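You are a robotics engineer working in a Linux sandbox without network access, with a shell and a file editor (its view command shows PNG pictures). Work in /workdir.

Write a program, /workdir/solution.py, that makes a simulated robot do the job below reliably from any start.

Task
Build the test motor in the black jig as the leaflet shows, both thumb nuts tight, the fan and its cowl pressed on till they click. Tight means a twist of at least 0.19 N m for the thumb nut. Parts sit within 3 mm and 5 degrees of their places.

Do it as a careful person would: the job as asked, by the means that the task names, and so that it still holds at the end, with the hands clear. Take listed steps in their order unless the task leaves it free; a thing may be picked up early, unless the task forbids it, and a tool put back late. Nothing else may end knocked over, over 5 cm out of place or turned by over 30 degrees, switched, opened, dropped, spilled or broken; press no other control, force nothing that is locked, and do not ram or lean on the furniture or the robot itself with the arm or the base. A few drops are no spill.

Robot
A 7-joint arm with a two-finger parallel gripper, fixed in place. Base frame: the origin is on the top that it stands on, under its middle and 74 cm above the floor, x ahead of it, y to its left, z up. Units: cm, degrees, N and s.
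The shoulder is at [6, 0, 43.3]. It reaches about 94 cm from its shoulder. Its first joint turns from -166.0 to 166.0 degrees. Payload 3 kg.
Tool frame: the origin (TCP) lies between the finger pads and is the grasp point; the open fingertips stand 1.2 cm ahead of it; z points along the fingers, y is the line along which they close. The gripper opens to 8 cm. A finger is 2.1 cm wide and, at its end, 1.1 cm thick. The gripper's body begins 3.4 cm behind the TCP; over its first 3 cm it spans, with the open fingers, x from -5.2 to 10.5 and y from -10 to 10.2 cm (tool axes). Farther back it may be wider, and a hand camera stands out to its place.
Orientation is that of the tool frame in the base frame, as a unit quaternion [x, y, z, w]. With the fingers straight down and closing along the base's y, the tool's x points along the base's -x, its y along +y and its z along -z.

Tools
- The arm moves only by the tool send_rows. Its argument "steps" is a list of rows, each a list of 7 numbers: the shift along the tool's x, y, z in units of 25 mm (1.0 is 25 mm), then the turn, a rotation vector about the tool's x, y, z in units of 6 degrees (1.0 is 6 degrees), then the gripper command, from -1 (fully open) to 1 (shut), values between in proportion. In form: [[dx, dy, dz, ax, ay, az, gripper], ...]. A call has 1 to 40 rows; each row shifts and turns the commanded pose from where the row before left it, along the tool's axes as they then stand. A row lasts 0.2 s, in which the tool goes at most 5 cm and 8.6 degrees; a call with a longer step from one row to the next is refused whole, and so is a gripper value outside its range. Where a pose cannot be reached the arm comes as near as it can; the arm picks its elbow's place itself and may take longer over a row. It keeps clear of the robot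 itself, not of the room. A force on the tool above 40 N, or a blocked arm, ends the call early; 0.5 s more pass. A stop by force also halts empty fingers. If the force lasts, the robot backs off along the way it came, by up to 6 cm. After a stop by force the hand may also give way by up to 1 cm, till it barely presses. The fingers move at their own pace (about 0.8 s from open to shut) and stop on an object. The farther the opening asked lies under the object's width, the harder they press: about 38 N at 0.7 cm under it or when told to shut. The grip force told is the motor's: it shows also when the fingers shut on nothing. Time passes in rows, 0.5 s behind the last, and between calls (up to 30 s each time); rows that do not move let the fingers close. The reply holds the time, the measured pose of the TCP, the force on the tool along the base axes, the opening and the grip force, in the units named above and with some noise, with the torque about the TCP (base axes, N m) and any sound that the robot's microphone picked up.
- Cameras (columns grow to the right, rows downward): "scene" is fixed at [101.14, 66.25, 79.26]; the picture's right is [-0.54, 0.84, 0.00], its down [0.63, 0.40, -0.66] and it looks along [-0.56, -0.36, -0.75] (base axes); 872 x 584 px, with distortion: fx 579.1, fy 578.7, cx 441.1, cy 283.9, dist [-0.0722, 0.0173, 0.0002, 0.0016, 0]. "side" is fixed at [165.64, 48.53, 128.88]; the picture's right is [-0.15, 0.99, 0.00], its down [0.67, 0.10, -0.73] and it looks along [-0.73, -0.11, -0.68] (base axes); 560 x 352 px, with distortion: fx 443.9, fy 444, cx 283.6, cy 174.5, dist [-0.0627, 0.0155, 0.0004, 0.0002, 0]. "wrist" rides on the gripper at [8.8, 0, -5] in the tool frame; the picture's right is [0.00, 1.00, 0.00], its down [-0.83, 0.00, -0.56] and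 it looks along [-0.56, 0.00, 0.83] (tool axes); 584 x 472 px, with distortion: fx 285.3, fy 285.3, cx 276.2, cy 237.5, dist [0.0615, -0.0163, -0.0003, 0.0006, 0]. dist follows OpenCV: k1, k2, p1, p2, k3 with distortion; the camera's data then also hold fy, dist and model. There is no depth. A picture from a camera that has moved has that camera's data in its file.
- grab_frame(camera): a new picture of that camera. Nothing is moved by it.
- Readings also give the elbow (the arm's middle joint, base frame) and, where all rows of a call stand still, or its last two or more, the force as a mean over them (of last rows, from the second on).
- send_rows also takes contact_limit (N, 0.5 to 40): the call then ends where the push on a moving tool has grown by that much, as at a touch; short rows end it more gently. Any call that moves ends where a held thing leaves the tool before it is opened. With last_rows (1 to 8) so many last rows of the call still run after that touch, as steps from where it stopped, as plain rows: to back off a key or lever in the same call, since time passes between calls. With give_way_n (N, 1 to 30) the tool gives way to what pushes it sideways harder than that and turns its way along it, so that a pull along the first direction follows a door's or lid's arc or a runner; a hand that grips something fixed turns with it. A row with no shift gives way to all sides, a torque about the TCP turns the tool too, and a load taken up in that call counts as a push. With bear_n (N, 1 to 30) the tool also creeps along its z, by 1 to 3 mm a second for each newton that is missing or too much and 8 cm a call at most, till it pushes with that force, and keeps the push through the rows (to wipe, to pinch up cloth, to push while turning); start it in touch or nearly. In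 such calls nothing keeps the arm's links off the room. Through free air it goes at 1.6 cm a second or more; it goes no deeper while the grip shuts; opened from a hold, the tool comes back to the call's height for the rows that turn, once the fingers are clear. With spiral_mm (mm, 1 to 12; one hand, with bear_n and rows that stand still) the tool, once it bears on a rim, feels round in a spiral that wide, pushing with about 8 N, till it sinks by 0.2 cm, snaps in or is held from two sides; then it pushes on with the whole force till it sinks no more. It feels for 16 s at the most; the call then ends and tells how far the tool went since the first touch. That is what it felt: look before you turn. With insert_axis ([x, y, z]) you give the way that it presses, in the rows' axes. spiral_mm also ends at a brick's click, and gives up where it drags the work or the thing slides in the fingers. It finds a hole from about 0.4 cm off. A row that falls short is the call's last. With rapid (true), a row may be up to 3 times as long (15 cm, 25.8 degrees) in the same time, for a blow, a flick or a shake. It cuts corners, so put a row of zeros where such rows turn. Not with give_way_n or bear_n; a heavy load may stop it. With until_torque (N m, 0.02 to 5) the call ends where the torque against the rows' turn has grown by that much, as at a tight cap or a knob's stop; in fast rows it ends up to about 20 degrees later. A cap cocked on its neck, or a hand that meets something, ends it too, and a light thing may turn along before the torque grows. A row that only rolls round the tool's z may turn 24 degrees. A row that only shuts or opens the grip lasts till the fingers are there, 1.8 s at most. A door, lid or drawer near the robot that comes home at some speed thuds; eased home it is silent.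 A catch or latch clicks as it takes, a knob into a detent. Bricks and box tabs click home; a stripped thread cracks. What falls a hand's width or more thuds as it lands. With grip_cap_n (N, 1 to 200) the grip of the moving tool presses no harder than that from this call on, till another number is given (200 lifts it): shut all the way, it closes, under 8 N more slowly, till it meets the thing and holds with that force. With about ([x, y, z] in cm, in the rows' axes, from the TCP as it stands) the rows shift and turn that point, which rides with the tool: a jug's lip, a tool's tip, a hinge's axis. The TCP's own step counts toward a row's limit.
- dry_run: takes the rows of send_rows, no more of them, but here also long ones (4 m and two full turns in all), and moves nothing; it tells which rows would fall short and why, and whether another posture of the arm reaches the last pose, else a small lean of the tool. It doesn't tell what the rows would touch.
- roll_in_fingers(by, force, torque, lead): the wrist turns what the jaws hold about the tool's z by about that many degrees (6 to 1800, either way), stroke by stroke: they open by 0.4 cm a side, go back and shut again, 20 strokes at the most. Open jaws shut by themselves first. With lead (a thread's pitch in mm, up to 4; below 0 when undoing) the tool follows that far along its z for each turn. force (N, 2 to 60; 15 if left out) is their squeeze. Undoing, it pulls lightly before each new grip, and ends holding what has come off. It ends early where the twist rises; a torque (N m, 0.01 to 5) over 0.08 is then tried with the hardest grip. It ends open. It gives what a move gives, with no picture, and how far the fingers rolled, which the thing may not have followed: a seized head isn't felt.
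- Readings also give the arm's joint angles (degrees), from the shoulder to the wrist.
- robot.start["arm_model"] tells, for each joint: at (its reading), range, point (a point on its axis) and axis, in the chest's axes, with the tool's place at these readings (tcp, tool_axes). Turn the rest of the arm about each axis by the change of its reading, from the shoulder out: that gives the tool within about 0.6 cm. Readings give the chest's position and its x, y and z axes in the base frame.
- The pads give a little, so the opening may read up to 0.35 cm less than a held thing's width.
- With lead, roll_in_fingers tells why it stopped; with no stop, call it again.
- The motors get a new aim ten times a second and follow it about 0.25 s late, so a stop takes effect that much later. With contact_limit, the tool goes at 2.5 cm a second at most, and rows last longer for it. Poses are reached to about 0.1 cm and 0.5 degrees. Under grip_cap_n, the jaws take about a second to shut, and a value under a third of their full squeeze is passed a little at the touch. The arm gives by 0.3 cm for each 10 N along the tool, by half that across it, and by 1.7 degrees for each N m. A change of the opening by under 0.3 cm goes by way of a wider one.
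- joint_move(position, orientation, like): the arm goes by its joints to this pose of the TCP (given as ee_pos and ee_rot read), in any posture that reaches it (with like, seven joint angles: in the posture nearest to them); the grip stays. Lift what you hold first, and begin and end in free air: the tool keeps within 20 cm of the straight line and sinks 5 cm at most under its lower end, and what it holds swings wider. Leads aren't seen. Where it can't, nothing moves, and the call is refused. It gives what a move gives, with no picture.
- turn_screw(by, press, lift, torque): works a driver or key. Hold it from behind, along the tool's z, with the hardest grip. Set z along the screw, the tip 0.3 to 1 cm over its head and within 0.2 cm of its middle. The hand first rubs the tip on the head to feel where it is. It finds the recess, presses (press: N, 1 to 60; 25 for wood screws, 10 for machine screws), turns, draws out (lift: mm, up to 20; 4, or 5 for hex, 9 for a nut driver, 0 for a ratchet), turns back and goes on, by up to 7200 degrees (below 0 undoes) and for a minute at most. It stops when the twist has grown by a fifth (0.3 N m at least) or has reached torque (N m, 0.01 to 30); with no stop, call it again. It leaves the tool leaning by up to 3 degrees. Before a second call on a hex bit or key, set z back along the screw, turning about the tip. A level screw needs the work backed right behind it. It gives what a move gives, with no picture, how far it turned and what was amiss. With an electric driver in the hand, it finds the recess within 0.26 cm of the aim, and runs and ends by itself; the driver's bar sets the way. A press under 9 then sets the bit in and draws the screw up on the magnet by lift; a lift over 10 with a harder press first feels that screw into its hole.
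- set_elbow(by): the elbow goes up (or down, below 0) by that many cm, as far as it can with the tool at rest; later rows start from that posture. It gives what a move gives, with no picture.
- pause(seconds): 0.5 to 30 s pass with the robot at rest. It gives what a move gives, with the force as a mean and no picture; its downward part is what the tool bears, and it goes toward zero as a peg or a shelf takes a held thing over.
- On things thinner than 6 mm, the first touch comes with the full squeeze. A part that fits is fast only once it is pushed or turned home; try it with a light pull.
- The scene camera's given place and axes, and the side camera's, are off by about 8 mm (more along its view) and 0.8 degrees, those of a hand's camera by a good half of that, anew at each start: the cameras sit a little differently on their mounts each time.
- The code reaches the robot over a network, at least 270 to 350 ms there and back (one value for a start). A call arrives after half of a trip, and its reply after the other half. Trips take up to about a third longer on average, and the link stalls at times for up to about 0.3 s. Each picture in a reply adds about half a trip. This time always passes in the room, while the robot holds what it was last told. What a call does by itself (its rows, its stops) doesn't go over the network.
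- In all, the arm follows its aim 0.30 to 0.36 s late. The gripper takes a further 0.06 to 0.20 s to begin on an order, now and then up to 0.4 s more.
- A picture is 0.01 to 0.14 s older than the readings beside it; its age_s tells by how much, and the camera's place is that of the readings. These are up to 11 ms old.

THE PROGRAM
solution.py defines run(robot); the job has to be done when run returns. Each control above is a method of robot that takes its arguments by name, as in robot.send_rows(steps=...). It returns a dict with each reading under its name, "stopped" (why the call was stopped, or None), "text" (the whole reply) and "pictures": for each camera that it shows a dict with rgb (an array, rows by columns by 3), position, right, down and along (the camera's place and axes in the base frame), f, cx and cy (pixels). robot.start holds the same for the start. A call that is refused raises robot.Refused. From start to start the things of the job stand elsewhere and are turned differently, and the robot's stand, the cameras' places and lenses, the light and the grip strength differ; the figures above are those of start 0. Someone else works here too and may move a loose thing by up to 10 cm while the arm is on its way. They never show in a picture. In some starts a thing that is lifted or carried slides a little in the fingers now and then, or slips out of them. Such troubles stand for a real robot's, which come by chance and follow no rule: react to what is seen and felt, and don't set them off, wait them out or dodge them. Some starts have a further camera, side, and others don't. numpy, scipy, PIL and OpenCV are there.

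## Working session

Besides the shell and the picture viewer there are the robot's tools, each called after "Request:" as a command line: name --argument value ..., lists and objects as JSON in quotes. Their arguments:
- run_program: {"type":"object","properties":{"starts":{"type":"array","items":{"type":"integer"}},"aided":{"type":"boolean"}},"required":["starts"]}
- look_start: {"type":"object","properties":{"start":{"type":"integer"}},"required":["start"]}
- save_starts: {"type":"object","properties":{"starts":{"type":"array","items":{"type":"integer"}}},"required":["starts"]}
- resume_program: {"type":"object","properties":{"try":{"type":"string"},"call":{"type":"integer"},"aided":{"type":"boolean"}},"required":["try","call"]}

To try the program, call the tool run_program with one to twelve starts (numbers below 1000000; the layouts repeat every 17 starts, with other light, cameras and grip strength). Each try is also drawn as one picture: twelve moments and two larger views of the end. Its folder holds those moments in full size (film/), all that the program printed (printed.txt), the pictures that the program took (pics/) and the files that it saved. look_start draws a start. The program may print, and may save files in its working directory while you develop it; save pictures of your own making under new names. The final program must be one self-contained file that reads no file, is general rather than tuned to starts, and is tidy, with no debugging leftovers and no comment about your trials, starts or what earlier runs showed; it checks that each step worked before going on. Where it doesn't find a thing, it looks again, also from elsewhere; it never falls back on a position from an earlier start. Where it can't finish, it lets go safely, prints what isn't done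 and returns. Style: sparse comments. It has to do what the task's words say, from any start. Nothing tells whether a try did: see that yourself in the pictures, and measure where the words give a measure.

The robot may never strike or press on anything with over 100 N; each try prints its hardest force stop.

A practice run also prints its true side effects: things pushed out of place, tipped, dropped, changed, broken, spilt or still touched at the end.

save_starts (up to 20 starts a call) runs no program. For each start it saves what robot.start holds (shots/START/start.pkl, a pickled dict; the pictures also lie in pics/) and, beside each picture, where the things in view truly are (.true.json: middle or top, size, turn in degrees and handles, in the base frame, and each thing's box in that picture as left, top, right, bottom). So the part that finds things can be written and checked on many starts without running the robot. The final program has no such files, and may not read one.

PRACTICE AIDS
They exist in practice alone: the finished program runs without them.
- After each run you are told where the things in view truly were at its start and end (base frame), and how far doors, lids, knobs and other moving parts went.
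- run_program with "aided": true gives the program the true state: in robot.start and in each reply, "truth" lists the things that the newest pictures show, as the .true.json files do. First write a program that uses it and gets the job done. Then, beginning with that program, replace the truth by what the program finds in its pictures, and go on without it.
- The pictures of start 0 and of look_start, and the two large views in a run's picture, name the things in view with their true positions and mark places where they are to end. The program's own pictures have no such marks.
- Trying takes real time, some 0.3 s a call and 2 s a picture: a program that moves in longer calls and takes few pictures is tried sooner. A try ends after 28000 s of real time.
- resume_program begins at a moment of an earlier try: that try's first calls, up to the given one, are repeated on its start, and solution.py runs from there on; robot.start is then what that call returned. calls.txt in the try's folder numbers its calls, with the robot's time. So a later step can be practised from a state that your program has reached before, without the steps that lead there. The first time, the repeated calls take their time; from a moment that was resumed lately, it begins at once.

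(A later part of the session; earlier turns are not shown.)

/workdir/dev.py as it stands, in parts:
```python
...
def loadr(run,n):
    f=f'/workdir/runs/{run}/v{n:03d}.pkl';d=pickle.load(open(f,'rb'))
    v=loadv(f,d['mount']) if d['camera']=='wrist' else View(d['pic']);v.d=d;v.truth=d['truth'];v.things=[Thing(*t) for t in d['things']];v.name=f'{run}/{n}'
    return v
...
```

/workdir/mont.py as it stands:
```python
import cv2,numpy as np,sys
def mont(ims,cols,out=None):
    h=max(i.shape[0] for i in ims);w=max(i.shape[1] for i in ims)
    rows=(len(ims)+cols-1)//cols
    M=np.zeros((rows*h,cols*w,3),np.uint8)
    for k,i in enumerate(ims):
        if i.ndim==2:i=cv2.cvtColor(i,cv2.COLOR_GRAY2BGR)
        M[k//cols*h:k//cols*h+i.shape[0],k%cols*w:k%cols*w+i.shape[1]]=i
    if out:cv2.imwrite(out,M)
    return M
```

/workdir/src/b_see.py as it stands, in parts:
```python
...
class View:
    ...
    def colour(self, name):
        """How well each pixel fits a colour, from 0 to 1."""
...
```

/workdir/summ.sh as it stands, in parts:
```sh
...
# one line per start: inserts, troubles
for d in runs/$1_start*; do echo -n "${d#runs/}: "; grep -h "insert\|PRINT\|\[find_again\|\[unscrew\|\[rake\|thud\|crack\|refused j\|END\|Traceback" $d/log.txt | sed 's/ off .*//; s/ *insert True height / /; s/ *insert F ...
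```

```bash
cd /workdir; for s in 1 3 6 10; do echo == $s; grep -h "DROPPED\|RESULT\|^ *take\|plan_set_down\|^ *find_again\|PRINT" runs/027_start$s/log.txt | sed 's/true-est/e/; s/ foot \[[^]]*\]//; s/  */ /g' | grep -v "take.*(0, 0, 0) gap" | cut -c1-135; done
```

```text
== 1
 find_again [34.4 13.59 0. ] yaw 0.0 tilt 0.0 e [ 0. -0.09 0.01] tilt 0 yaw 173.0
DROPPED rotor (0, 55, 0) 7 at [49.04 4.99 0. ]
find_again [44.3 4.97 1.54] yaw 0.2 tilt 90.0 e [0.09 0.01 0.06] tilt 90 yaw -90.0
 find_again [44.32 3.4 1.54] yaw 0.0 tilt 90.0 e [ 0.17 -0.01 0.06] tilt 90 yaw -90.0
 find_again [44.39 4.94 1.54] yaw 0.4 tilt 90.0 e [-0. 0.03 0.06] tilt 90 yaw -90.0
 find_again [44.31 2.2 1.54] yaw 0.4 tilt 90.0 e [ 0.18 -0.04 0.06] tilt 90 yaw 90.0
 find_again [44.35 2.37 1.54] yaw 0.0 tilt 90.0 e [ 0.14 0.03 -0.04] tilt 90 yaw 90.0
RESULT rotor [44.28 2.32 1.54] yaw 0.4 tilt 90.0 e [ 0.21 0.04 -0.04] tilt 90 yaw 90.0
DROPPED front shield (0, 55, 0) 7 at [67.01 15.05 0. ]
find_again [62.2 5.71 0.12] yaw 8.5 tilt 2.8 e [10.03 4.67 -2.92] tilt 104 yaw -142.0
RESULT front shield [62.2 5.71 0.12] yaw 8.5 tilt 2.8 e [10.03 4.67 -2.92] tilt 104 yaw -142.0
 take (0, 5.0, 4.6) (-15, 0, 0) gap 3.00
 plan_set_down [70. 18.07 0. ] yaw 70.2 tilt 0.0 lean 16 gap 3.00
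DROPPED stator (0, 55, 0) 7 at [67.01 15.05 0. ]
find_again [62.2 21.9 0. ] yaw 0.0 tilt 0.0 e [0.1 0. 0. ] tilt 0 yaw -146.0
RESULT stator [62.26 21.83 0. ] yaw 0.0 tilt 0.0 e [0.04 0.07 0. ] tilt 0 yaw -146.0
 take (0, 6.5, 5.6) (-15, 0, 0) gap 3.00
 plan_set_down [66.01 14.05 0. ] yaw 70.2 tilt 0.0 lean 15 gap 3.00
DROPPED housing (0, 55, 0) 7 at [67.01 15.05 0. ]
RESULT housing FAILED the housing was not found
DROPPED bearing (0, 55, 0) 7 at [67.01 15.05 0. ]
find_again [69.55 13.03 1.27] yaw -50.9 tilt 90.0 e [-4.93 -1.25 0.03] tilt 90 yaw -138.0
 find_again [63.54 17.81 2.96] yaw -51.5 tilt 107.4 e [ 1.84 -6.95 -1.48] tilt 90 yaw -138.0
 find_again [66.13 28.04 -0.08] yaw -1.0 tilt 4.6 e [0.04 0.02 0.06] tilt 0 yaw 92.0
RESULT bearing [66.13 28.04 -0.08] yaw -1.0 tilt 4.6 e [0.04 0.02 0.06] tilt 0 yaw 92.0
PRINT again the front shield was not found
find_again [61.6 11.5 3.03] yaw 123.0 tilt 107.0 e [ 0.13 0.06 -0.06] tilt 107 yaw -57.0
 find_again [61.72 11.54 2.42] yaw 123.1 tilt 107.4 e [0.02 0.01 0.59] tilt 107 yaw -57.0
 find_again [62.25 5.45 0.47] yaw 2.4 tilt 4.8 e [ 2.86 8.47 -3.56] tilt 107 yaw -57.0
 find_again [61.65 11.65 2.95] yaw 123.1 tilt 107.4 e [ 0.1 -0.11 0.05] tilt 107 yaw -57.0
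 find_again [62.21 5.44 0.37] yaw 2.3 tilt 2.0 e [ 3.16 8.46 -3.47] tilt 107 yaw -57.0
 find_again [62.18 5.41 0.31] yaw 2.0 tilt 4.1 e [ 3.19 8.28 -3.4 ] tilt 107 yaw -57.0
 find_again [61.72 11.57 2.88] yaw 123.1 tilt 106.9 e [ 0.01 -0.02 0.09] tilt 107 yaw -57.0
 find_again [62.24 5.4 0.37] yaw 1.8 tilt 4.2 e [ 3.28 8.26 -3.46] tilt 107 yaw -57.0
 find_again [62.26 5.52 0.26] yaw 2.2 tilt 1.9 e [ 3.23 8.32 -3.35] tilt 107 yaw -57.0
PRINT again the rear shield could not be taken
RESULT ('rear shield', (0, 55, 0), 7) SETUP FAILED the rear shield could not be taken
 find_again [34.38 13.6 0. ] yaw 0.0 tilt 0.0 e [ 0.01 -0.1 0.01] tilt 0 yaw 173.0
 take (0, 2.7, 2.5) (-30, 0, 0) gap 2.63
 plan_set_down [35.98 21.95 0. ] yaw -59.8 tilt 0.0 lean 31 gap 1.29
 take (0, 2.25, 1.6) (-58, 0, 0) gap 1.45
 plan_set_down [80.03 10.1 0. ] yaw 110.2 tilt 0.0 lean 58 gap 1.62
DROPPED fan (0, 55, 0) 7 at [67.02 13.05 0. ]
find_again [67.79 14.06 0. ] yaw 0.0 tilt 0.0 e [0. 0.04 0. ] tilt 0 yaw 26.0
RESULT fan [67.8 14.05 0. ] yaw 0.0 tilt 0.0 e [0. 0.05 0. ] tilt 0 yaw 26.0
 find_again [24.46 19.75 0. ] yaw 0.0 tilt 0.0 e [ 0.04 -0.05 0. ] tilt 0 yaw -91.0
DROPPED cowl (0, 55, 0) 7 at [45.04 6.98 0. ]
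find_again [45.3 3.67 0.95] yaw 1.8 tilt 21.1 e [ 0. -0.07 0.05] tilt 22 yaw -145.0
 take (0, 2.0, 5.7) (15, 0, 0) gap 1.40
 plan_set_down [40.03 7.96 0. ] yaw 80.2 tilt 0.0 lean 8 gap 1.77
RESULT cowl [40.01 7.84 0. ] yaw 80.2 tilt 0.0 e [-0.01 -0.04 -0. ] tilt 0 yaw -47.0
DROPPED nut (0, 55, 0) 7 at [51.03 9. 0. ]
find_again [49.97 4.3 0.78] yaw 89.3 tilt 78.0 e [ 0.01 -0.05 0.01] tilt 78 yaw -39.0
 find_again [62.24 5.53 1.47] yaw -178.0 tilt 177.5 e [-0.04 0.01 0.13] tilt 0 yaw 2.0
 take (0, 2.6, 2.5) (-15, 0, 20) gap 0.67
 plan_set_down [33.98 21.94 0.77] yaw 89.9 tilt 75.0 lean 20 gap 2.22
 find_again [33.94 21.53 0.78] yaw 72.6 tilt 78.0 e [ 0.03 -0.01 0.01] tilt 78 yaw -56.0
 take (0, 2.6, 2.5) (-52, 0, 0) gap 2.22
 plan_set_down [33.98 21.94 0. ] yaw -159.8 tilt 0.0 lean 23 gap 1.85
RESULT nut [33.95 22.12 0. ] yaw -159.8 tilt 0.0 e [-0.05 -0.12 0.02] tilt 0 yaw 35.0
== 3
DROPPED rotor (50, 0, 0) 8 at [63.01 11.03 0. ]
find_again [62.91 6.7 1.54] yaw -88.4 tilt 90.0 e [ 0.03 -0.19 0.06] tilt 90 yaw 0.0
 find_again [50.58 -3.58 0. ] yaw 0.0 tilt 0.0 e [0.02 0.08 0.01] tilt 0 yaw 158.0
 take (0, 9.2, 1.0) (-52, 0, 0) gap 1.91
 plan_set_down [34. 13.93 0. ] yaw -129.8 tilt 0.0 lean 36 gap 2.21
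RESULT rotor [34.27 14.26 -0. ] yaw -129.8 tilt 0.0 e [-0.07 0.04 0.09] tilt 0 yaw 5.0
 plan_set_down [54. 14. 0.] yaw -179.8 tilt 0.0 lean 0 gap 3.00
 find_again [45.29 18.15 0. ] yaw 0.0 tilt 0.0 e [0.01 0.05 0. ] tilt 0 yaw -171.0
DROPPED front shield (50, 0, 0) 8 at [63.01 11.03 0. ]
find_again [63.03 7.27 0. ] yaw 89.9 tilt 0.0 e [-0.03 0.03 0. ] tilt 0 yaw -90.0
RESULT front shield [63.07 7.37 0. ] yaw 90.2 tilt 0.0 e [-0.07 -0.07 0. ] tilt 0 yaw -90.0
DROPPED stator (50, 0, 0) 8 at [53. 15. 0.]
find_again [54.77 14.04 0. ] yaw 0.0 tilt 0.0 e [0.02 0.06 0. ] tilt 0 yaw -50.0
RESULT stator [54.81 14.12 0. ] yaw 0.0 tilt 0.0 e [-0.01 -0.02 0. ] tilt 0 yaw -50.0
DROPPED housing (50, 0, 0) 8 at [43. 14.96 0. ]
find_again [43.84 15.82 0. ] yaw 0.0 tilt 0.0 e [ 0.06 -0.12 0. ] tilt 0 yaw -66.0
RESULT housing [43.87 15.71 0. ] yaw 0.0 tilt 0.0 e [ 0.03 -0.01 0. ] tilt 0 yaw -66.0
DROPPED bearing (50, 0, 0) 8 at [50.99 18.99 0. ]
find_again [47.68 22.27 0. ] yaw 0.0 tilt 0.0 e [ 0.12 -0.07 -0.02] tilt 180 yaw 107.0
RESULT bearing [47.8 22.27 0. ] yaw 0.0 tilt 0.0 e [-0.01 -0.07 -0.02] tilt 180 yaw 107.0
DROPPED rear shield (50, 0, 0) 8 at [49.01 10.98 0. ]
RESULT rear shield FAILED the rear shield was not found
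 find_again [69.76 5.42 0. ] yaw 0.0 tilt 0.0 e [-0.06 -0.02 0. ] tilt 0 yaw 1.0
DROPPED fan (50, 0, 0) 8 at [49.01 10.98 0. ]
find_again [52.94 10.32 2.14] yaw 2.5 tilt 141.2 e [ 0.07 0.02 -0.16] tilt 141 yaw 121.0
== 6
DROPPED rotor (0, -55, 0) 9 at [70. 3.97 0. ]
find_again [69.95 8.2 1.54] yaw -89.5 tilt 90.0 e [-0. -0.09 0.06] tilt 90 yaw -1.0
 take (0, 9.2, 1.0) (-15, 0, 0) gap 1.15
 plan_set_down [56.99 -7.02 1.62] yaw -129.7 tilt 90.8 lean 10 gap 1.31
 find_again [57.05 -6.63 1.54] yaw -133.3 tilt 90.0 e [-0.1 0.01 0.06] tilt 90 yaw -45.0
 take (0, 9.2, 1.0) (-52, 0, 0) gap 1.44
 plan_set_down [71. 2.97 0. ] yaw -0.0 tilt 0.0 lean 36 gap 3.00
RESULT rotor [70.78 2.92 0. ] yaw -0.0 tilt 0.0 e [ 0.01 -0.02 0.09] tilt 0 yaw 122.0
DROPPED front shield (0, -55, 0) 9 at [44.01 11.98 0. ]
find_again [35.59 15.81 0. ] yaw 58.5 tilt 0.0 e [ 0.01 -0.01 0. ] tilt 0 yaw -122.0
RESULT front shield [35.7 15.95 0. ] yaw 58.4 tilt 0.0 e [-0.1 -0.15 0. ] tilt 0 yaw -122.0
 take (0, 5.0, 4.6) (-15, 0, 0) gap 2.19
 plan_set_down [45.01 10.98 0. ] yaw 10.0 tilt 0.0 lean 15 gap 2.94
DROPPED stator (0, -55, 0) 9 at [46.01 11.98 0. ]
find_again [50.7 11.6 0. ] yaw 0.0 tilt 0.0 e [-0. 0.1 0. ] tilt 180 yaw 132.0
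RESULT stator [50.68 11.69 0. ] yaw 0.0 tilt 0.0 e [0.02 0.01 0. ] tilt 180 yaw 132.0
DROPPED housing (0, -55, 0) 9 at [66. 7.97 0. ]
find_again [66.1 12.96 2.8 ] yaw -90.5 tilt 90.0 e [0.02 0.04 0. ] tilt 90 yaw 180.0
 find_again [59.48 3.01 0. ] yaw 0.0 tilt 0.0 e [ 0.01 -0.01 0.01] tilt 0 yaw 23.0
 take (0, 5.6, 5.6) (15, 0, 0) gap 1.25
 plan_set_down [56.99 -7.02 1.01] yaw -90.1 tilt 21.3 lean 54 gap 0.55
 find_again [56.86 -5.53 0. ] yaw 0.0 tilt 0.0 e [0.04 0.03 0. ] tilt 180 yaw 155.0
RESULT housing [56.82 -5.47 0. ] yaw 0.0 tilt 0.0 e [ 0.08 -0.03 0. ] tilt 180 yaw 155.0
DROPPED bearing (0, -55, 0) 9 at [66. 7.97 0. ]
find_again [61.8 4.2 1.27] yaw -146.0 tilt 90.0 e [ 0.51 -0.55 0.03] tilt 90 yaw 101.0
 take (0, 0.9, 2.6) (0, 0.55, -20) gap 0.74
 plan_set_down [24.99 -7. 1.51] yaw -45.0 tilt 103.5 lean 20 gap 1.50
 find_again [24.91 -6.29 1.73] yaw 134.9 tilt 94.7 e [ 0.08 -0.06 -0.38] tilt 90 yaw -137.0
 find_again [25.66 -7.28 0.65] yaw 138.5 tilt 87.4 e [0.17 0.05 0.63] tilt 90 yaw -137.0
 find_again [24.89 -7.67 1.27] yaw -12.3 tilt 90.0 e [0.11 0. 0.03] tilt 90 yaw -103.0
 take (0, 0.9, 2.6) (-52, 0, 0) gap 1.23
 plan_set_down [67.01 12.97 0.34] yaw 135.0 tilt 16.7 lean 14 gap 0.79
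 find_again [66.54 13.38 0. ] yaw 0.0 tilt 0.0 e [-0.05 0.02 -0.02] tilt 180 yaw 59.0
RESULT bearing [66.49 13.48 0. ] yaw 0.0 tilt 0.0 e [ 0.01 -0.08 -0.02] tilt 180 yaw 59.0
DROPPED rear shield (0, -55, 0) 9 at [44. 7.98 0. ]
find_again [39.45 10.85 1.76] yaw -13.8 tilt 174.5 e [ 0.01 -0. 0.03] tilt 174 yaw 166.0
 plan_set_down [41. 8.99 1.77] yaw -90.3 tilt 176.1 lean 2 gap 1.23
 find_again [40.95 9.27 0. ] yaw 90.5 tilt 0.0 -
RESULT rear shield [40.88 9.28 0. ] yaw 90.6 tilt 0.0 -
DROPPED fan (0, -55, 0) 9 at [66. 5.97 0. ]
find_again [ 1.33 18.16 1.34] yaw 1.9 tilt 17.9 -
PRINT again the hand cannot get at the fan
PRINT again the hand cannot get at the fan
RESULT fan FAILED the hand cannot get at the fan
 take (0, 2.3, 5.7) (-15, 0, 0) gap 2.87
 plan_set_down [72.99 -7.03 0. ] yaw 80.0 tilt 0.0 lean 16 gap 1.79
DROPPED cowl (0, -55, 0) 9 at [66. 5.97 0. ]
find_again [66.01 1.13 0. ] yaw 0.0 tilt 0.0 -
RESULT cowl [65.97 1.11 0. ] yaw 0.0 tilt 0.0 -
DROPPED nut (0, -55, 0) 9 at [58. 5.98 0. ]
find_again [55.7 10.86 0.78] yaw -94.6 tilt 78.0 -
 take (0, 2.6, 2.5) (-15, 0, 20) gap 0.84
 plan_set_down [74.99 -7.03 0.77] yaw -89.7 tilt 76.3 lean 10 gap 2.41
 find_again [74.97 -7.16 0.78] yaw -111.7 tilt 78.0 -
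 find_again [75.01 -7.18 0.78] yaw -112.1 tilt 78.0 -
 find_again [75.02 -7.17 0.78] yaw -112.2 tilt 78.0 -
 find_again [74.95 -7.14 0.78] yaw -112.0 tilt 78.0 -
RESULT nut [74.92 -7.14 0.78] yaw -109.4 tilt 78.0 -
== 10
DROPPED rotor (0, -55, 0) 9 at [ 48.06 -49.56 0. ]
find_again [ 55.34 -42.34 1.54] yaw -135.6 tilt 90.0 e [-0.03 -0.04 0.06] tilt 90 yaw 135.0
 take (0, 6.0, 3.1) (-42, 0, 0) gap 0.73
 plan_set_down [ 46.65 -49.56 0. ] yaw 84.8 tilt 0.0 lean 48 gap 1.67
RESULT rotor [ 46.65 -49.64 -0. ] yaw 84.8 tilt 0.0 e [-0.05 0.03 0.09] tilt 0 yaw -83.0
DROPPED front shield (0, -55, 0) 9 at [ 36.82 -26.9 0. ]
find_again [ 26.92 -34.26 5.76] yaw -77.1 tilt 95.8 e [ 1.9 15.37 -3.69] tilt 107 yaw -173.0
 find_again [ 26.05 -20. 2.97] yaw -172.8 tilt 106.5 e [ 0.03 -0.07 -0.04] tilt 107 yaw -173.0
PRINT again the front shield was not found
find_again [ 27.61 -40.97 6.03] yaw 134.8 tilt 107.0 e [-5.3 22.2 -3.06] tilt 107 yaw -173.0
 find_again [ 22.32 -25.45 0. ] yaw 0.0 tilt 0.0 e [-0.02 0.05 -0.02] tilt 0 yaw -142.0
PRINT again the front shield was not found
find_again [ 31.03 -43.62 5.77] yaw 45.9 tilt 95.0 e [-2.27 31.38 -3.76] tilt 107 yaw -173.0
PRINT again the front shield was not found
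RESULT front shield FAILED the front shield was not found
DROPPED stator (0, -55, 0) 9 at [ 36.82 -26.9 0. ]
find_again [ 46.62 -36.79 2.28] yaw 135.0 tilt 90.0 e [-0.05 0.02 0.02] tilt 90 yaw -135.0
 find_again [ 42.94 -33.21 2.28] yaw -45.1 tilt 90.0 e [ 0.09 -0.02 0.02] tilt 90 yaw -135.0
PRINT again a move was stopped: the force on the tool passed its limit at 40 N (the readings are from after the stop); the commanded po
 find_again [ 42.81 -33.15 2.28] yaw -46.4 tilt 90.0 e [ 0.07 -0.04 0.02] tilt 90 yaw -136.0
 take (0, 4.0, 4.6) (15, 0, 0) gap 1.65
 plan_set_down [ 7.13 -23.97 0.68] yaw -135.2 tilt 19.6 lean 54 gap 2.16
 find_again [ 7.55 -23.6 0. ] yaw 0.0 tilt 0.0 e [ 0.05 -0. 0. ] tilt 180 yaw -79.0
RESULT stator [ 7.56 -23.61 0. ] yaw 0.0 tilt 0.0 e [0.03 0.01 0. ] tilt 180 yaw -79.0
DROPPED housing (0, -55, 0) 9 at [ 36.82 -26.9 0. ]
find_again [ 37.95 -28.15 2.8 ] yaw 135.2 tilt 90.0 e [ 0.05 -0.04 0. ] tilt 90 yaw 45.0
 take (0, 5.6, 5.6) (30, 0, 0) gap 1.43
 plan_set_down [ 32.59 -24.06 -0. ] yaw -25.2 tilt 0.0 lean 60 gap 1.82
RESULT housing [ 32.68 -24.09 -0. ] yaw -25.2 tilt 0.0 e [-0.08 -0.01 -0. ] tilt 0 yaw -65.0
DROPPED bearing (0, -55, 0) 9 at [ 41.05 -31.16 0. ]
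find_again [ 39.07 -29.15 0. ] yaw 0.0 tilt 0.0 e [ 0.03 0.05 -0.02] tilt 0 yaw -12.0
RESULT bearing [ 39.13 -29.06 0. ] yaw 0.0 tilt 0.0 e [-0.03 -0.04 -0.02] tilt 0 yaw -12.0
 plan_set_down [ 39.55 -56.61 0. ] yaw 179.8 tilt 0.0 lean 0 gap 2.03
DROPPED rear shield (0, -55, 0) 9 at [ 42.44 -38.23 0. ]
find_again [ 38.2 -30.59 0. ] yaw 110.1 tilt 0.0 e [-0.1 -0.11 0.7 ] tilt 22 yaw -67.0
RESULT rear shield [ 38.19 -30.97 0. ] yaw 111.7 tilt 0.0 e [-0.09 0.27 0.7 ] tilt 22 yaw -67.0
 take (0, 2.25, 1.6) (-15, 0, 0) gap 3.00
 plan_set_down [ 39.55 -56.61 0. ] yaw 24.8 tilt 0.0 lean 16 gap 1.55
DROPPED fan (0, -55, 0) 9 at [ 45.25 -43.9 0. ]
find_again [ 57.75 -44. 0. ] yaw 0.0 tilt 0.0 e [-0.05 -0. 0. ] tilt 0 yaw 76.0
RESULT fan [ 57.69 -44.07 0. ] yaw 0.0 tilt 0.0 e [0.01 0.07 0. ] tilt 0 yaw 76.0
DROPPED cowl (0, -55, 0) 9 at [ 45.25 -43.9 0. ]
find_again [ 49.32 -43.95 0. ] yaw 0.0 tilt 0.0 e [0.08 0.05 0. ] tilt 0 yaw -164.0
RESULT cowl [ 49.4 -43.85 0. ] yaw 0.0 tilt 0.0 e [-0. -0.05 0. ] tilt 0 yaw -164.0
DROPPED nut (0, -55, 0) 9 at [ 43.85 -39.65 0. ]
find_again [ 52.36 -28.01 0.78] yaw -177.3 tilt 78.0 e [-0.01 -0.03 0.01] tilt 78 yaw -126.0
 take (-0.8, 1.5, 3.0) (0, -0.55, 0) gap 1.15
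 plan_set_down [ 18.41 -35.32 0.82] yaw 179.8 tilt 79.5 lean 32 gap 1.36
 find_again [ 19.6 -35.05 0.78] yaw -87.5 tilt 78.0 e [0.04 0. 0.01] tilt 78 yaw -9.0
PRINT again there is no clear place for the nut
PRINT again there is no clear place for the nut
RESULT nut FAILED there is no clear place for the nut
```

```bash
cd /workdir && sed -n '/DROPPED rotor/,/RESULT rotor/p' runs/027_start1/log.txt | grep -v "search v" | sed 's/true-est/e/; s/ foot \[[^]]*\]//; s/  */ /g' | cut -c1-170 | head -50; echo; sed -n '/DROPPED stator/,/RESULT stator/p' runs/027_start10/log.txt | grep -v "search v" | sed 's/true-est/e/; s/ foot \[[^]]*\]//; s/  */ /g' | cut -c1-190 | head -30
```

```text
DROPPED rotor (0, 55, 0) 7 at [49.04 4.99 0. ]
[find_again] #58 rotor
 examine rotor v25 merit 0.47 [44.3 4.97 1.54] yaw 0.2 tilt 90.0
find_again [44.3 4.97 1.54] yaw 0.2 tilt 90.0 e [0.09 0.01 0.06] tilt 90 yaw -90.0
[bring_out] #66 rotor 129s real
 [pick] #66 rotor [44.3 4.97 1.54] yaw 0.2 tilt 90.0 any True
 recognise v26 rotor merit 0.45 moved [-0.01 0.02] e [ 0.1 -0.02 0.06] tilt 90 yaw -90.0
 recognise v27 rotor merit 0.11 moved [ 0.06 -0.03] e [0.04 0.01 0.06] tilt 90 yaw -90.0
 [find_again] #76 rotor
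 examine rotor v31 merit 0.42 [44.32 3.4 1.54] yaw 0.0 tilt 90.0
 find_again [44.32 3.4 1.54] yaw 0.0 tilt 90.0 e [ 0.17 -0.01 0.06] tilt 90 yaw -90.0
 pick False w 4.33 lean 15
[bring_out] #85 rotor 181s real
 [pick] #85 rotor [44.32 3.4 1.54] yaw 0.0 tilt 90.0 any True
 recognise v32 rotor merit 0.38 moved [-0. 0.07] e [ 0.17 -0.12 0.06] tilt 90 yaw -90.0
 recognise v33 rotor merit 0.16 moved [ 0.06 -0.09] e [ 0.11 -0.01 0.06] tilt 90 yaw -90.0
 [find_again] #95 rotor
 examine rotor v37 merit 0.41 [44.39 4.94 1.54] yaw 0.4 tilt 90.0
 find_again [44.39 4.94 1.54] yaw 0.4 tilt 90.0 e [-0. 0.03 0.06] tilt 90 yaw -90.0
 pick False w 4.34 lean 15
[bring_out] #104 rotor 238s real
 [pick] #104 rotor [44.39 4.94 1.54] yaw 0.4 tilt 90.0 any True
 recognise v38 rotor merit 0.43 moved [-0.1 0.07] e [ 0.09 -0.03 0.06] tilt 90 yaw -90.0
 recognise v39 rotor merit 0.25 moved [ 0.04 -0.03] e [ 0.05 -0.02 0.06] tilt 90 yaw -90.0
 [find_again] #114 rotor
 examine rotor v43 merit 0.42 [44.31 2.2 1.54] yaw 0.4 tilt 90.0
 find_again [44.31 2.2 1.54] yaw 0.4 tilt 90.0 e [ 0.18 -0.04 0.06] tilt 90 yaw 90.0
 pick False w 4.26 lean 15
[bring_out] #123 rotor 272s real
 [pick] #123 rotor [44.31 2.2 1.54] yaw 0.4 tilt 90.0 any True
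 recognise v44 rotor merit 0.43 moved [ 0.04 -0.06] e [0.14 0.02 0.06] tilt 90 yaw 90.0
 recognise v45 rotor merit 0.11 moved [0.02 0.01] e [0.12 0. 0.06] tilt 90 yaw 90.0
 [find_again] #133 rotor
 examine rotor v49 merit 0.39 [44.35 2.37 1.54] yaw 0.0 tilt 90.0
 find_again [44.35 2.37 1.54] yaw 0.0 tilt 90.0 e [ 0.14 0.03 -0.04] tilt 90 yaw 90.0
 pick False w 4.38 lean 15
recognise v50 rotor merit 0.38 moved [-0.07 -0.05] e [ 0.21 0.04 -0.04] tilt 90 yaw 90.0
RESULT rotor [44.28 2.32 1.54] yaw 0.4 tilt 90.0 e [ 0.21 0.04 -0.04] tilt 90 yaw 90.0

DROPPED stator (0, -55, 0) 9 at [ 36.82 -26.9 0. ]
[find_again] #395 stator
 examine stator v158 merit 0.34 [ 46.62 -36.79 2.28] yaw 135.0 tilt 90.0
find_again [ 46.62 -36.79 2.28] yaw 135.0 tilt 90.0 e [-0.05 0.02 0.02] tilt 90 yaw -135.0
[bring_out] #404 stator 3063s real
 [pick] #404 stator [ 46.62 -36.79 2.28] yaw 135.0 tilt 90.0 any True
 recognise v159 stator merit 0.24 moved [-0.1 0.02] e [0.02 0.01 0.02] tilt 90 yaw -135.0
 recognise v160 stator merit 0.05 moved [ 0.12 -0.18] e [-0.1 0.19 0.02] tilt 90 yaw -135.0
 recognise v160 nut merit 0.42 moved [ 0.16 -0.55] e [-0.16 0.51 0.01] tilt 0 yaw 42.0
 recognise v160 fan merit 0.22 moved [ 0.36 -0.32] e [-0.36 0.33 0. ] tilt 0 yaw 121.0
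 [find_again] #409 stator
 examine stator v164 merit 0.39 [ 42.94 -33.21 2.28] yaw -45.1 tilt 90.0
 find_again [ 42.94 -33.21 2.28] yaw -45.1 tilt 90.0 e [ 0.09 -0.02 0.02] tilt 90 yaw -135.0
 #419 1871s joint_move [ 41.74 -30.36 7. ] F [ 0.2 -0.1 0.4] w 6.07 the force on the tool passed its limit at 40 N (the readings are from after the stop) stops so far: 1, the hardest at 40 N
 !! pick Failed a move was stopped: the force on the tool passed its limit at 40 N (the readings are from after the stop); the commanded pose is now the measured one
 !! bring_out Failed a move was stopped: the force on the tool passed its limit at 40 N (the readings are from after the stop); the commanded pose is now the measured one
PRINT again a move was stopped: the force on the tool passed its limit at 40 N (the readings are from after the stop); the commanded pose is now the measured one
[bring_out] #419 stator 3115s real
 [pick] #419 stator [ 42.94 -33.21 2.28] yaw -45.1 tilt 90.0 any True
 #420 1874s joint_move [ 43.79 -33.99 21.2 ] F [ 0.4 -0.4 0. ] w 6.1 stops so far: 1, the hardest at 40 N
 recognise v165 stator merit 0.21 moved [-0.2 0.02] e [ 0.14 -0.02 0.02] tilt 90 yaw -136.0
 #422 1878s send_rows [ 43.79 -33.99 21.17] F [-0.5 -0.8 0. ] w 6.1 stops so far: 1, the hardest at 40 N
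 #423 1884s joint_move [ 43.59 -33.9 7.55] F [-0.7 -0.6 -0.4] w 6.1 stops so far: 1, the hardest at 40 N
 recognise v166 stator merit 0.01 moved [0.04 0.05] e [ 0.12 -0.06 0.02] tilt 90 yaw -136.0
 [find_again] #424 stator
 #425 1887s joint_move [ 43.52 -33.82 17.46] F [ 0. 0.9 -0.1] w 6.1 stops so far: 1, the hardest at 40 N
 #426 1893s joint_move [ 44.73 -31.7 24.56] F [ 0.2 0.8 -0.8] w 6.1 stops so far: 1, the hardest at 40 N
 #428 1897s joint_move [ 41.29 -35.37 24.62] F [ 0.6 -0.8 0.3] w 6.1 stops so far: 1, the hardest at 40 N
 #430 1901s joint_move [ 44.86 -35.63 15.35] F [ 0.5 0.5 -0.8] w 6.1 stops so far: 1, the hardest at 40 N
 #432 1905s joint_move [ 45.19 -34.47 15.51] F [-0.4 -0.9 -0.9] w 6.1 stops so far: 1, the hardest at 40 N
```

View /workdir/runs/027_start6/film.png

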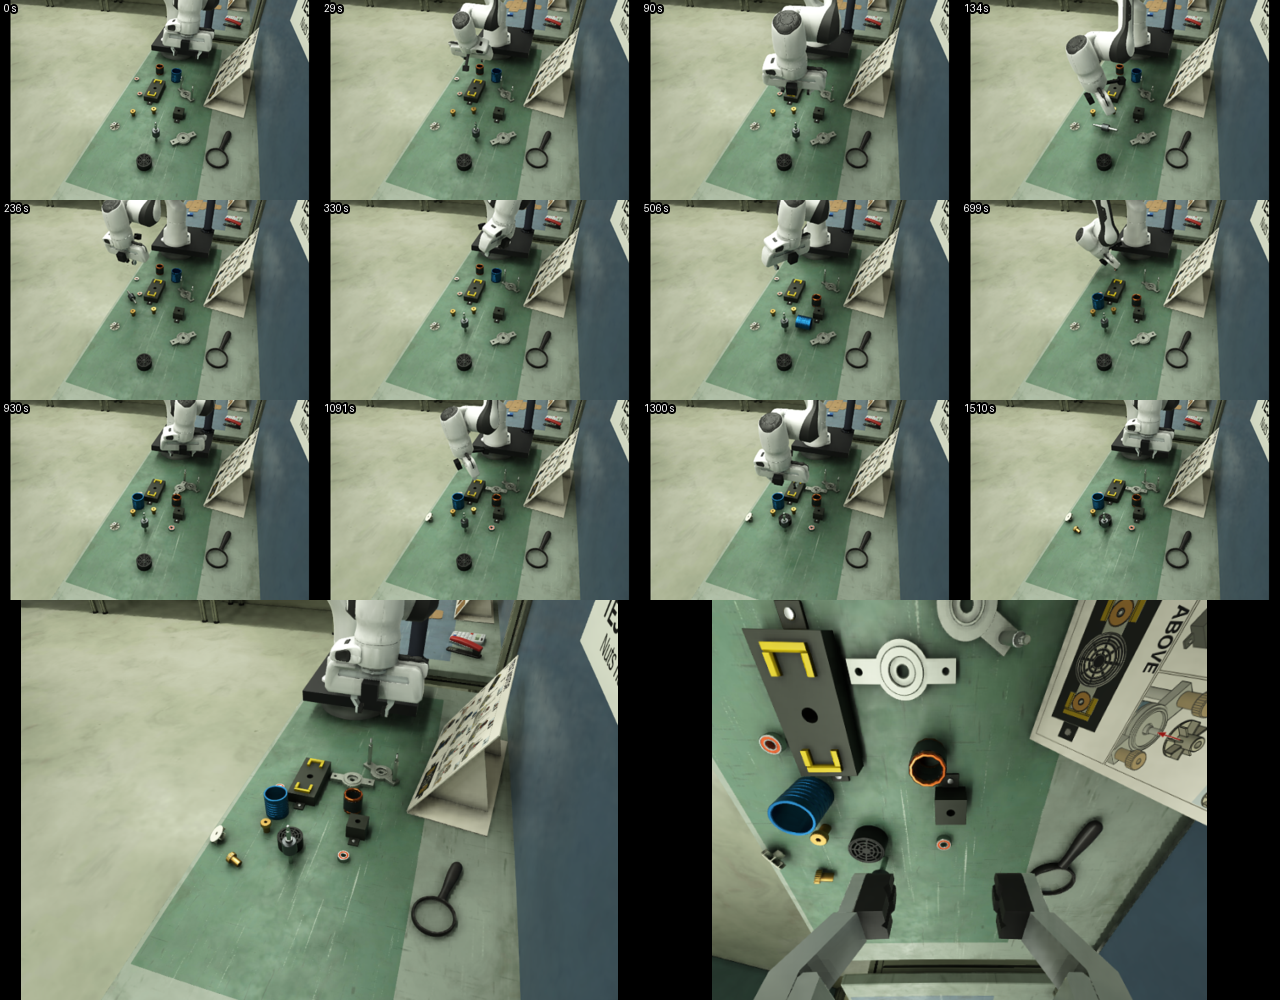

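```bash
cd /workdir && for s in 1 10; do sed -n '/DROPPED front/,/RESULT front/p' runs/027_start$s/log.txt | sed 's/true-est/e/; s/ foot \[[^]]*\]//; s/  */ /g' | grep -v "^ *search.*merit 0.0" | cut -c1-130 | head -32; echo; done; grep -n "^7[0-6]" runs/027_start1/calls.txt | cut -c1-250
```

```text
DROPPED front shield (0, 55, 0) 7 at [67.01 15.05 0. ]
[find_again] #162 front shield
 search v56 merit 0.10 [62.2 5.75 0. ] yaw 8.5 tilt 0.0
 examine front shield v56 merit 0.19 [62.2 5.71 0.12] yaw 8.5 tilt 2.8
find_again [62.2 5.71 0.12] yaw 8.5 tilt 2.8 e [10.03 4.67 -2.92] tilt 104 yaw -142.0
RESULT front shield [62.2 5.71 0.12] yaw 8.5 tilt 2.8 e [10.03 4.67 -2.92] tilt 104 yaw -142.0

DROPPED front shield (0, -55, 0) 9 at [ 36.82 -26.9 0. ]
[find_again] #109 front shield
 search v34 merit 0.12 [ 27.56 -40.58 6.03] yaw 135.0 tilt 107.0
 examine front shield v34 merit 0.12 [ 27.56 -40.58 6.03] yaw 135.0 tilt 107.0
 examine front shield v36 merit 0.05 [ 53.05 -16.85 5.77] yaw 46.7 tilt 95.0
 search v38 merit 0.17 [ 26.15 -34.99 5.77] yaw -45.1 tilt 95.0
 search v38 merit 0.19 [ 27.01 -34.13 5.77] yaw -45.2 tilt 95.0
 examine front shield v38 merit 0.24 [ 26.92 -34.26 5.76] yaw -77.1 tilt 95.8
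find_again [ 26.92 -34.26 5.76] yaw -77.1 tilt 95.8 e [ 1.9 15.37 -3.69] tilt 107 yaw -173.0
[bring_out] #128 front shield 466s real
 [pick] #128 front shield [ 26.92 -34.26 5.76] yaw -77.1 tilt 95.8 any True
 recognise v39 front shield merit 0.04 moved [-0.43 -0.04] e [ 2.21 15.29 -3.7 ] tilt 107 yaw -173.0
 recognise v39 bearing merit 0.07 moved [-0.63 -0.59] e [-0.7 -0.06 0. ] tilt 0 yaw -142.0
 [find_again] #130 front shield
 search v41 merit 0.12 [ 26.07 -18.31 3.03] yaw 6.8 tilt 107.0
 examine front shield v43 merit 0.08 [ 25.96 -18.33 3.03] yaw 7.0 tilt 107.0
 examine front shield v45 merit 0.03 [ 25.25 -37.49 5.77] yaw 73.8 tilt 95.0
 search v47 merit 0.14 [ 27.16 -19.74 3.03] yaw -172.3 tilt 107.0
 search v47 merit 0.10 [ 21.46 -18.43 5.77] yaw -170.6 tilt 95.0
 examine front shield v47 merit 0.42 [ 26.05 -20. 2.97] yaw -172.8 tilt 106.5
 find_again [ 26.05 -20. 2.97] yaw -172.8 tilt 106.5 e [ 0.03 -0.07 -0.04] tilt 107 yaw -173.0
 pick False w 8.0 lean 27
[bring_out] #146 front shield 689s real
 [pick] #146 front shield [ 26.05 -20. 2.97] yaw -172.8 tilt 106.5 any True
 recognise v48 front shield merit 0.39 moved [ 0.06 -0.03] e [-0.07 -0.04 -0.04] tilt 107 yaw -173.0
 recognise v48 bearing merit 0.06 moved [-0.63 -0.36] e [-0.69 -0.29 0. ] tilt 0 yaw -142.0
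 recognise v49 front shield merit 0.03 moved [-0.09 -0.02] e [ 0.02 -0.02 -0.04] tilt 107 yaw -173.0
 [find_again] #151 front shield
 examine front shield v53 merit 0.03 [31.88 -4.46 3.03] yaw -46.9 tilt 107.0
 examine front shield v55 merit 0.06 [ 40.46 -13.65 3.03] yaw -46.9 tilt 107.0
 examine front shield v57 merit 0.08 [36.84 -9.64 3.03] yaw -45.4 tilt 107.0
 examine front shield v67 merit 0.05 [19.51 15.7 0. ] yaw 129.3 tilt 0.0

70:70 149.9 s joint_move
71:71 150.2 s grab_frame
72:72 152.1 s joint_move
73:73 154.0 s send_rows
74:74 155.4 s send_rows
75:75 156.7 s send_rows
76:76 158.1 s send_rows
700:700 2334.5 s joint_move
701:701 2335.9 s joint_move
702:702 2336.2 s grab_frame
703:703 2337.7 s joint_move
704:704 2340.1 s send_rows
705:705 2342.1 s send_rows
706:706 2343.4 s send_rows
707:707 2345.2 s send_rows
708:708 2347.8 s joint_move
709:709 2349.5 s joint_move
710:710 2351.2 s joint_move
711:711 2352.7 s joint_move
712:712 2354.1 s joint_move
713:713 2355.6 s joint_move
714:714 2358.5 s send_rows
715:715 2360.4 s joint_move
716:716 2363.2 s joint_move
717:717 2363.5 s grab_frame
718:718 2366.7 s joint_move
719:719 2367.0 s grab_frame
720:720 2375.4 s joint_move
721:721 2375.7 s grab_frame
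722:722 2378.3 s joint_move
723:723 2378.6 s grab_frame
724:724 2410.5 s joint_move
725:725 2410.8 s grab_frame
726:726 2413.6 s send_rows
727:727 2416.3 s joint_move
728:728 2416.6 s grab_frame
729:729 2418.1 s joint_move
730:730 2420.9 s send_rows
731:731 2422.9 s send_rows
732:732 2424.2 s send_rows
733:733 2426.2 s send_rows
734:734 2426.5 s grab_frame
735:735 2431.1 s joint_move
736:736 2433.5 s joint_move
737:737 2434.8 s joint_move
738:738 2435.1 s grab_frame
739:739 2438.2 s joint_move
740:740 2442.2 s send_rows
741:741 2443.6 s send_rows
742:742 2445.3 s send_rows
743:743 2448.0 s joint_move
744:744 2448.3 s grab_frame
745:745 2452.5 s joint_move
746:746 2452.7 s grab_frame
747:747 2455.8 s send_rows
748:748 2458.0 s joint_move
749:749 2458.3 s grab_frame
750:750 2459.8 s joint_move
751:751 2461.9 s send_rows
752:752 2463.2 s send_rows
753:753 2464.6 s send_rows
754:754 2466.1 s send_rows
755:755 2469.2 s joint_move
756:756 2470.9 s joint_move
757:757 2472.5 s joint_move
758:758 2474.0 s joint_move
759:759 2475.5 s joint_move
760:760 2478.6 s send_rows
761:761 2480.4 s joint_move
762:762 2483.2 s joint_move
763:763 2483.5 s grab_frame
764:764 2486.7 s joint_move
765:765 2486.9 s grab_frame
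766:766 2492.3 s joint_move
767:767 2492.6 s grab_frame
768:768 2495.4 s joint_move
769:769 2495.7 s grab_frame
```

```bash
cd /workdir && cat > sheet.py <<'EOF'
from dev import *
import sys
ims=[]
for a in sys.argv[1:]:
    run,n=a.split(':');im=cv2.resize(loadr(run,int(n)).rgb[::-1,::-1,::-1].copy(),(438,354),interpolation=cv2.INTER_AREA);cv2.putText(im,a[4:],(4,14),0,.5,(255,0,255),1);ims.append(im)
while len(ims)%3:ims.append(0*ims[0])
cv2.imwrite('v/a.png',np.vstack([np.hstack(ims[i:i+3]) for i in range(0,len(ims),3)]))
EOF
python3 sheet.py 027_start1:{53,54,27} 027_start10:{31,32,38,47,49,160}
```

```text
(no output)
```

View /workdir/v/a.png

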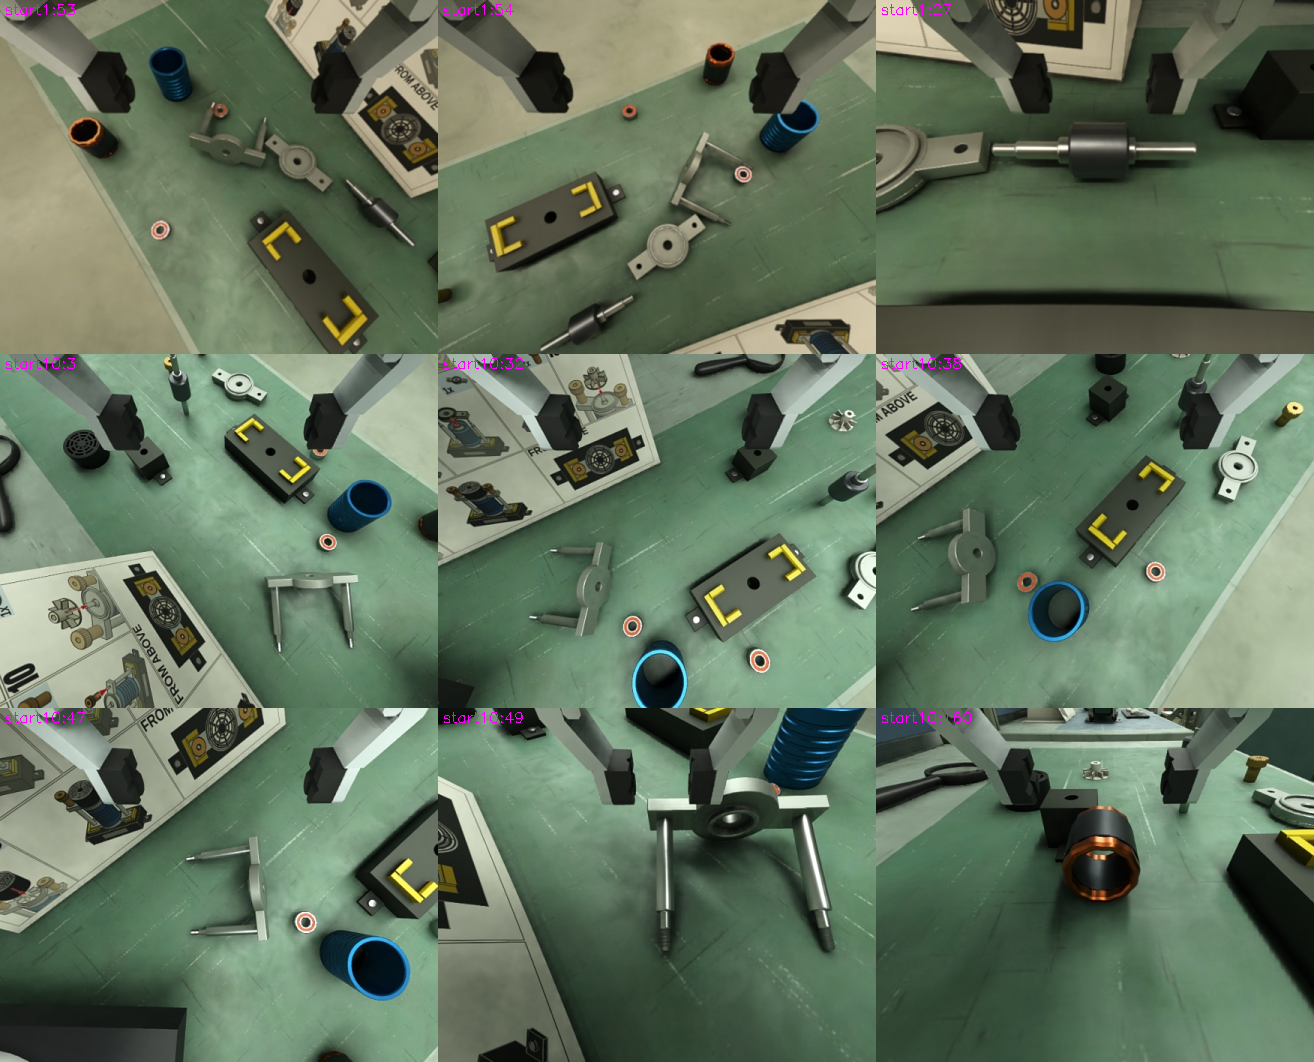

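```bash
cd /workdir && cat > t45.py <<'EOF'
from dev import *
ims=[]
for run,n in [('027_start1',53),('027_start1',54),('027_start10',31),('027_start10',32),('027_start10',47),('027_start10',49)]:
    v=loadr(run,n);v.colour('mat');T=v.maps['tones']
    g=np.clip(-T[1]/.2,0,1)
    im=np.stack([v.colour('pale'),g,v.colour('edge')*.0+g],-1)
    im=np.hstack([np.repeat(g[...,None],3,2),np.stack([v.colour('pale'),v.colour('mat')*.4,v.colour('edge')],-1)])
    ims.append(cv2.resize((im[::-1,::-1]*255).astype(np.uint8),None,fx=.56,fy=.56,interpolation=cv2.INTER_AREA))
cv2.imwrite('v/a.png',np.vstack([np.hstack(ims[i:i+2]) for i in(0,2,4)]))
EOF
python3 t45.py
```

```text
(no output)
```

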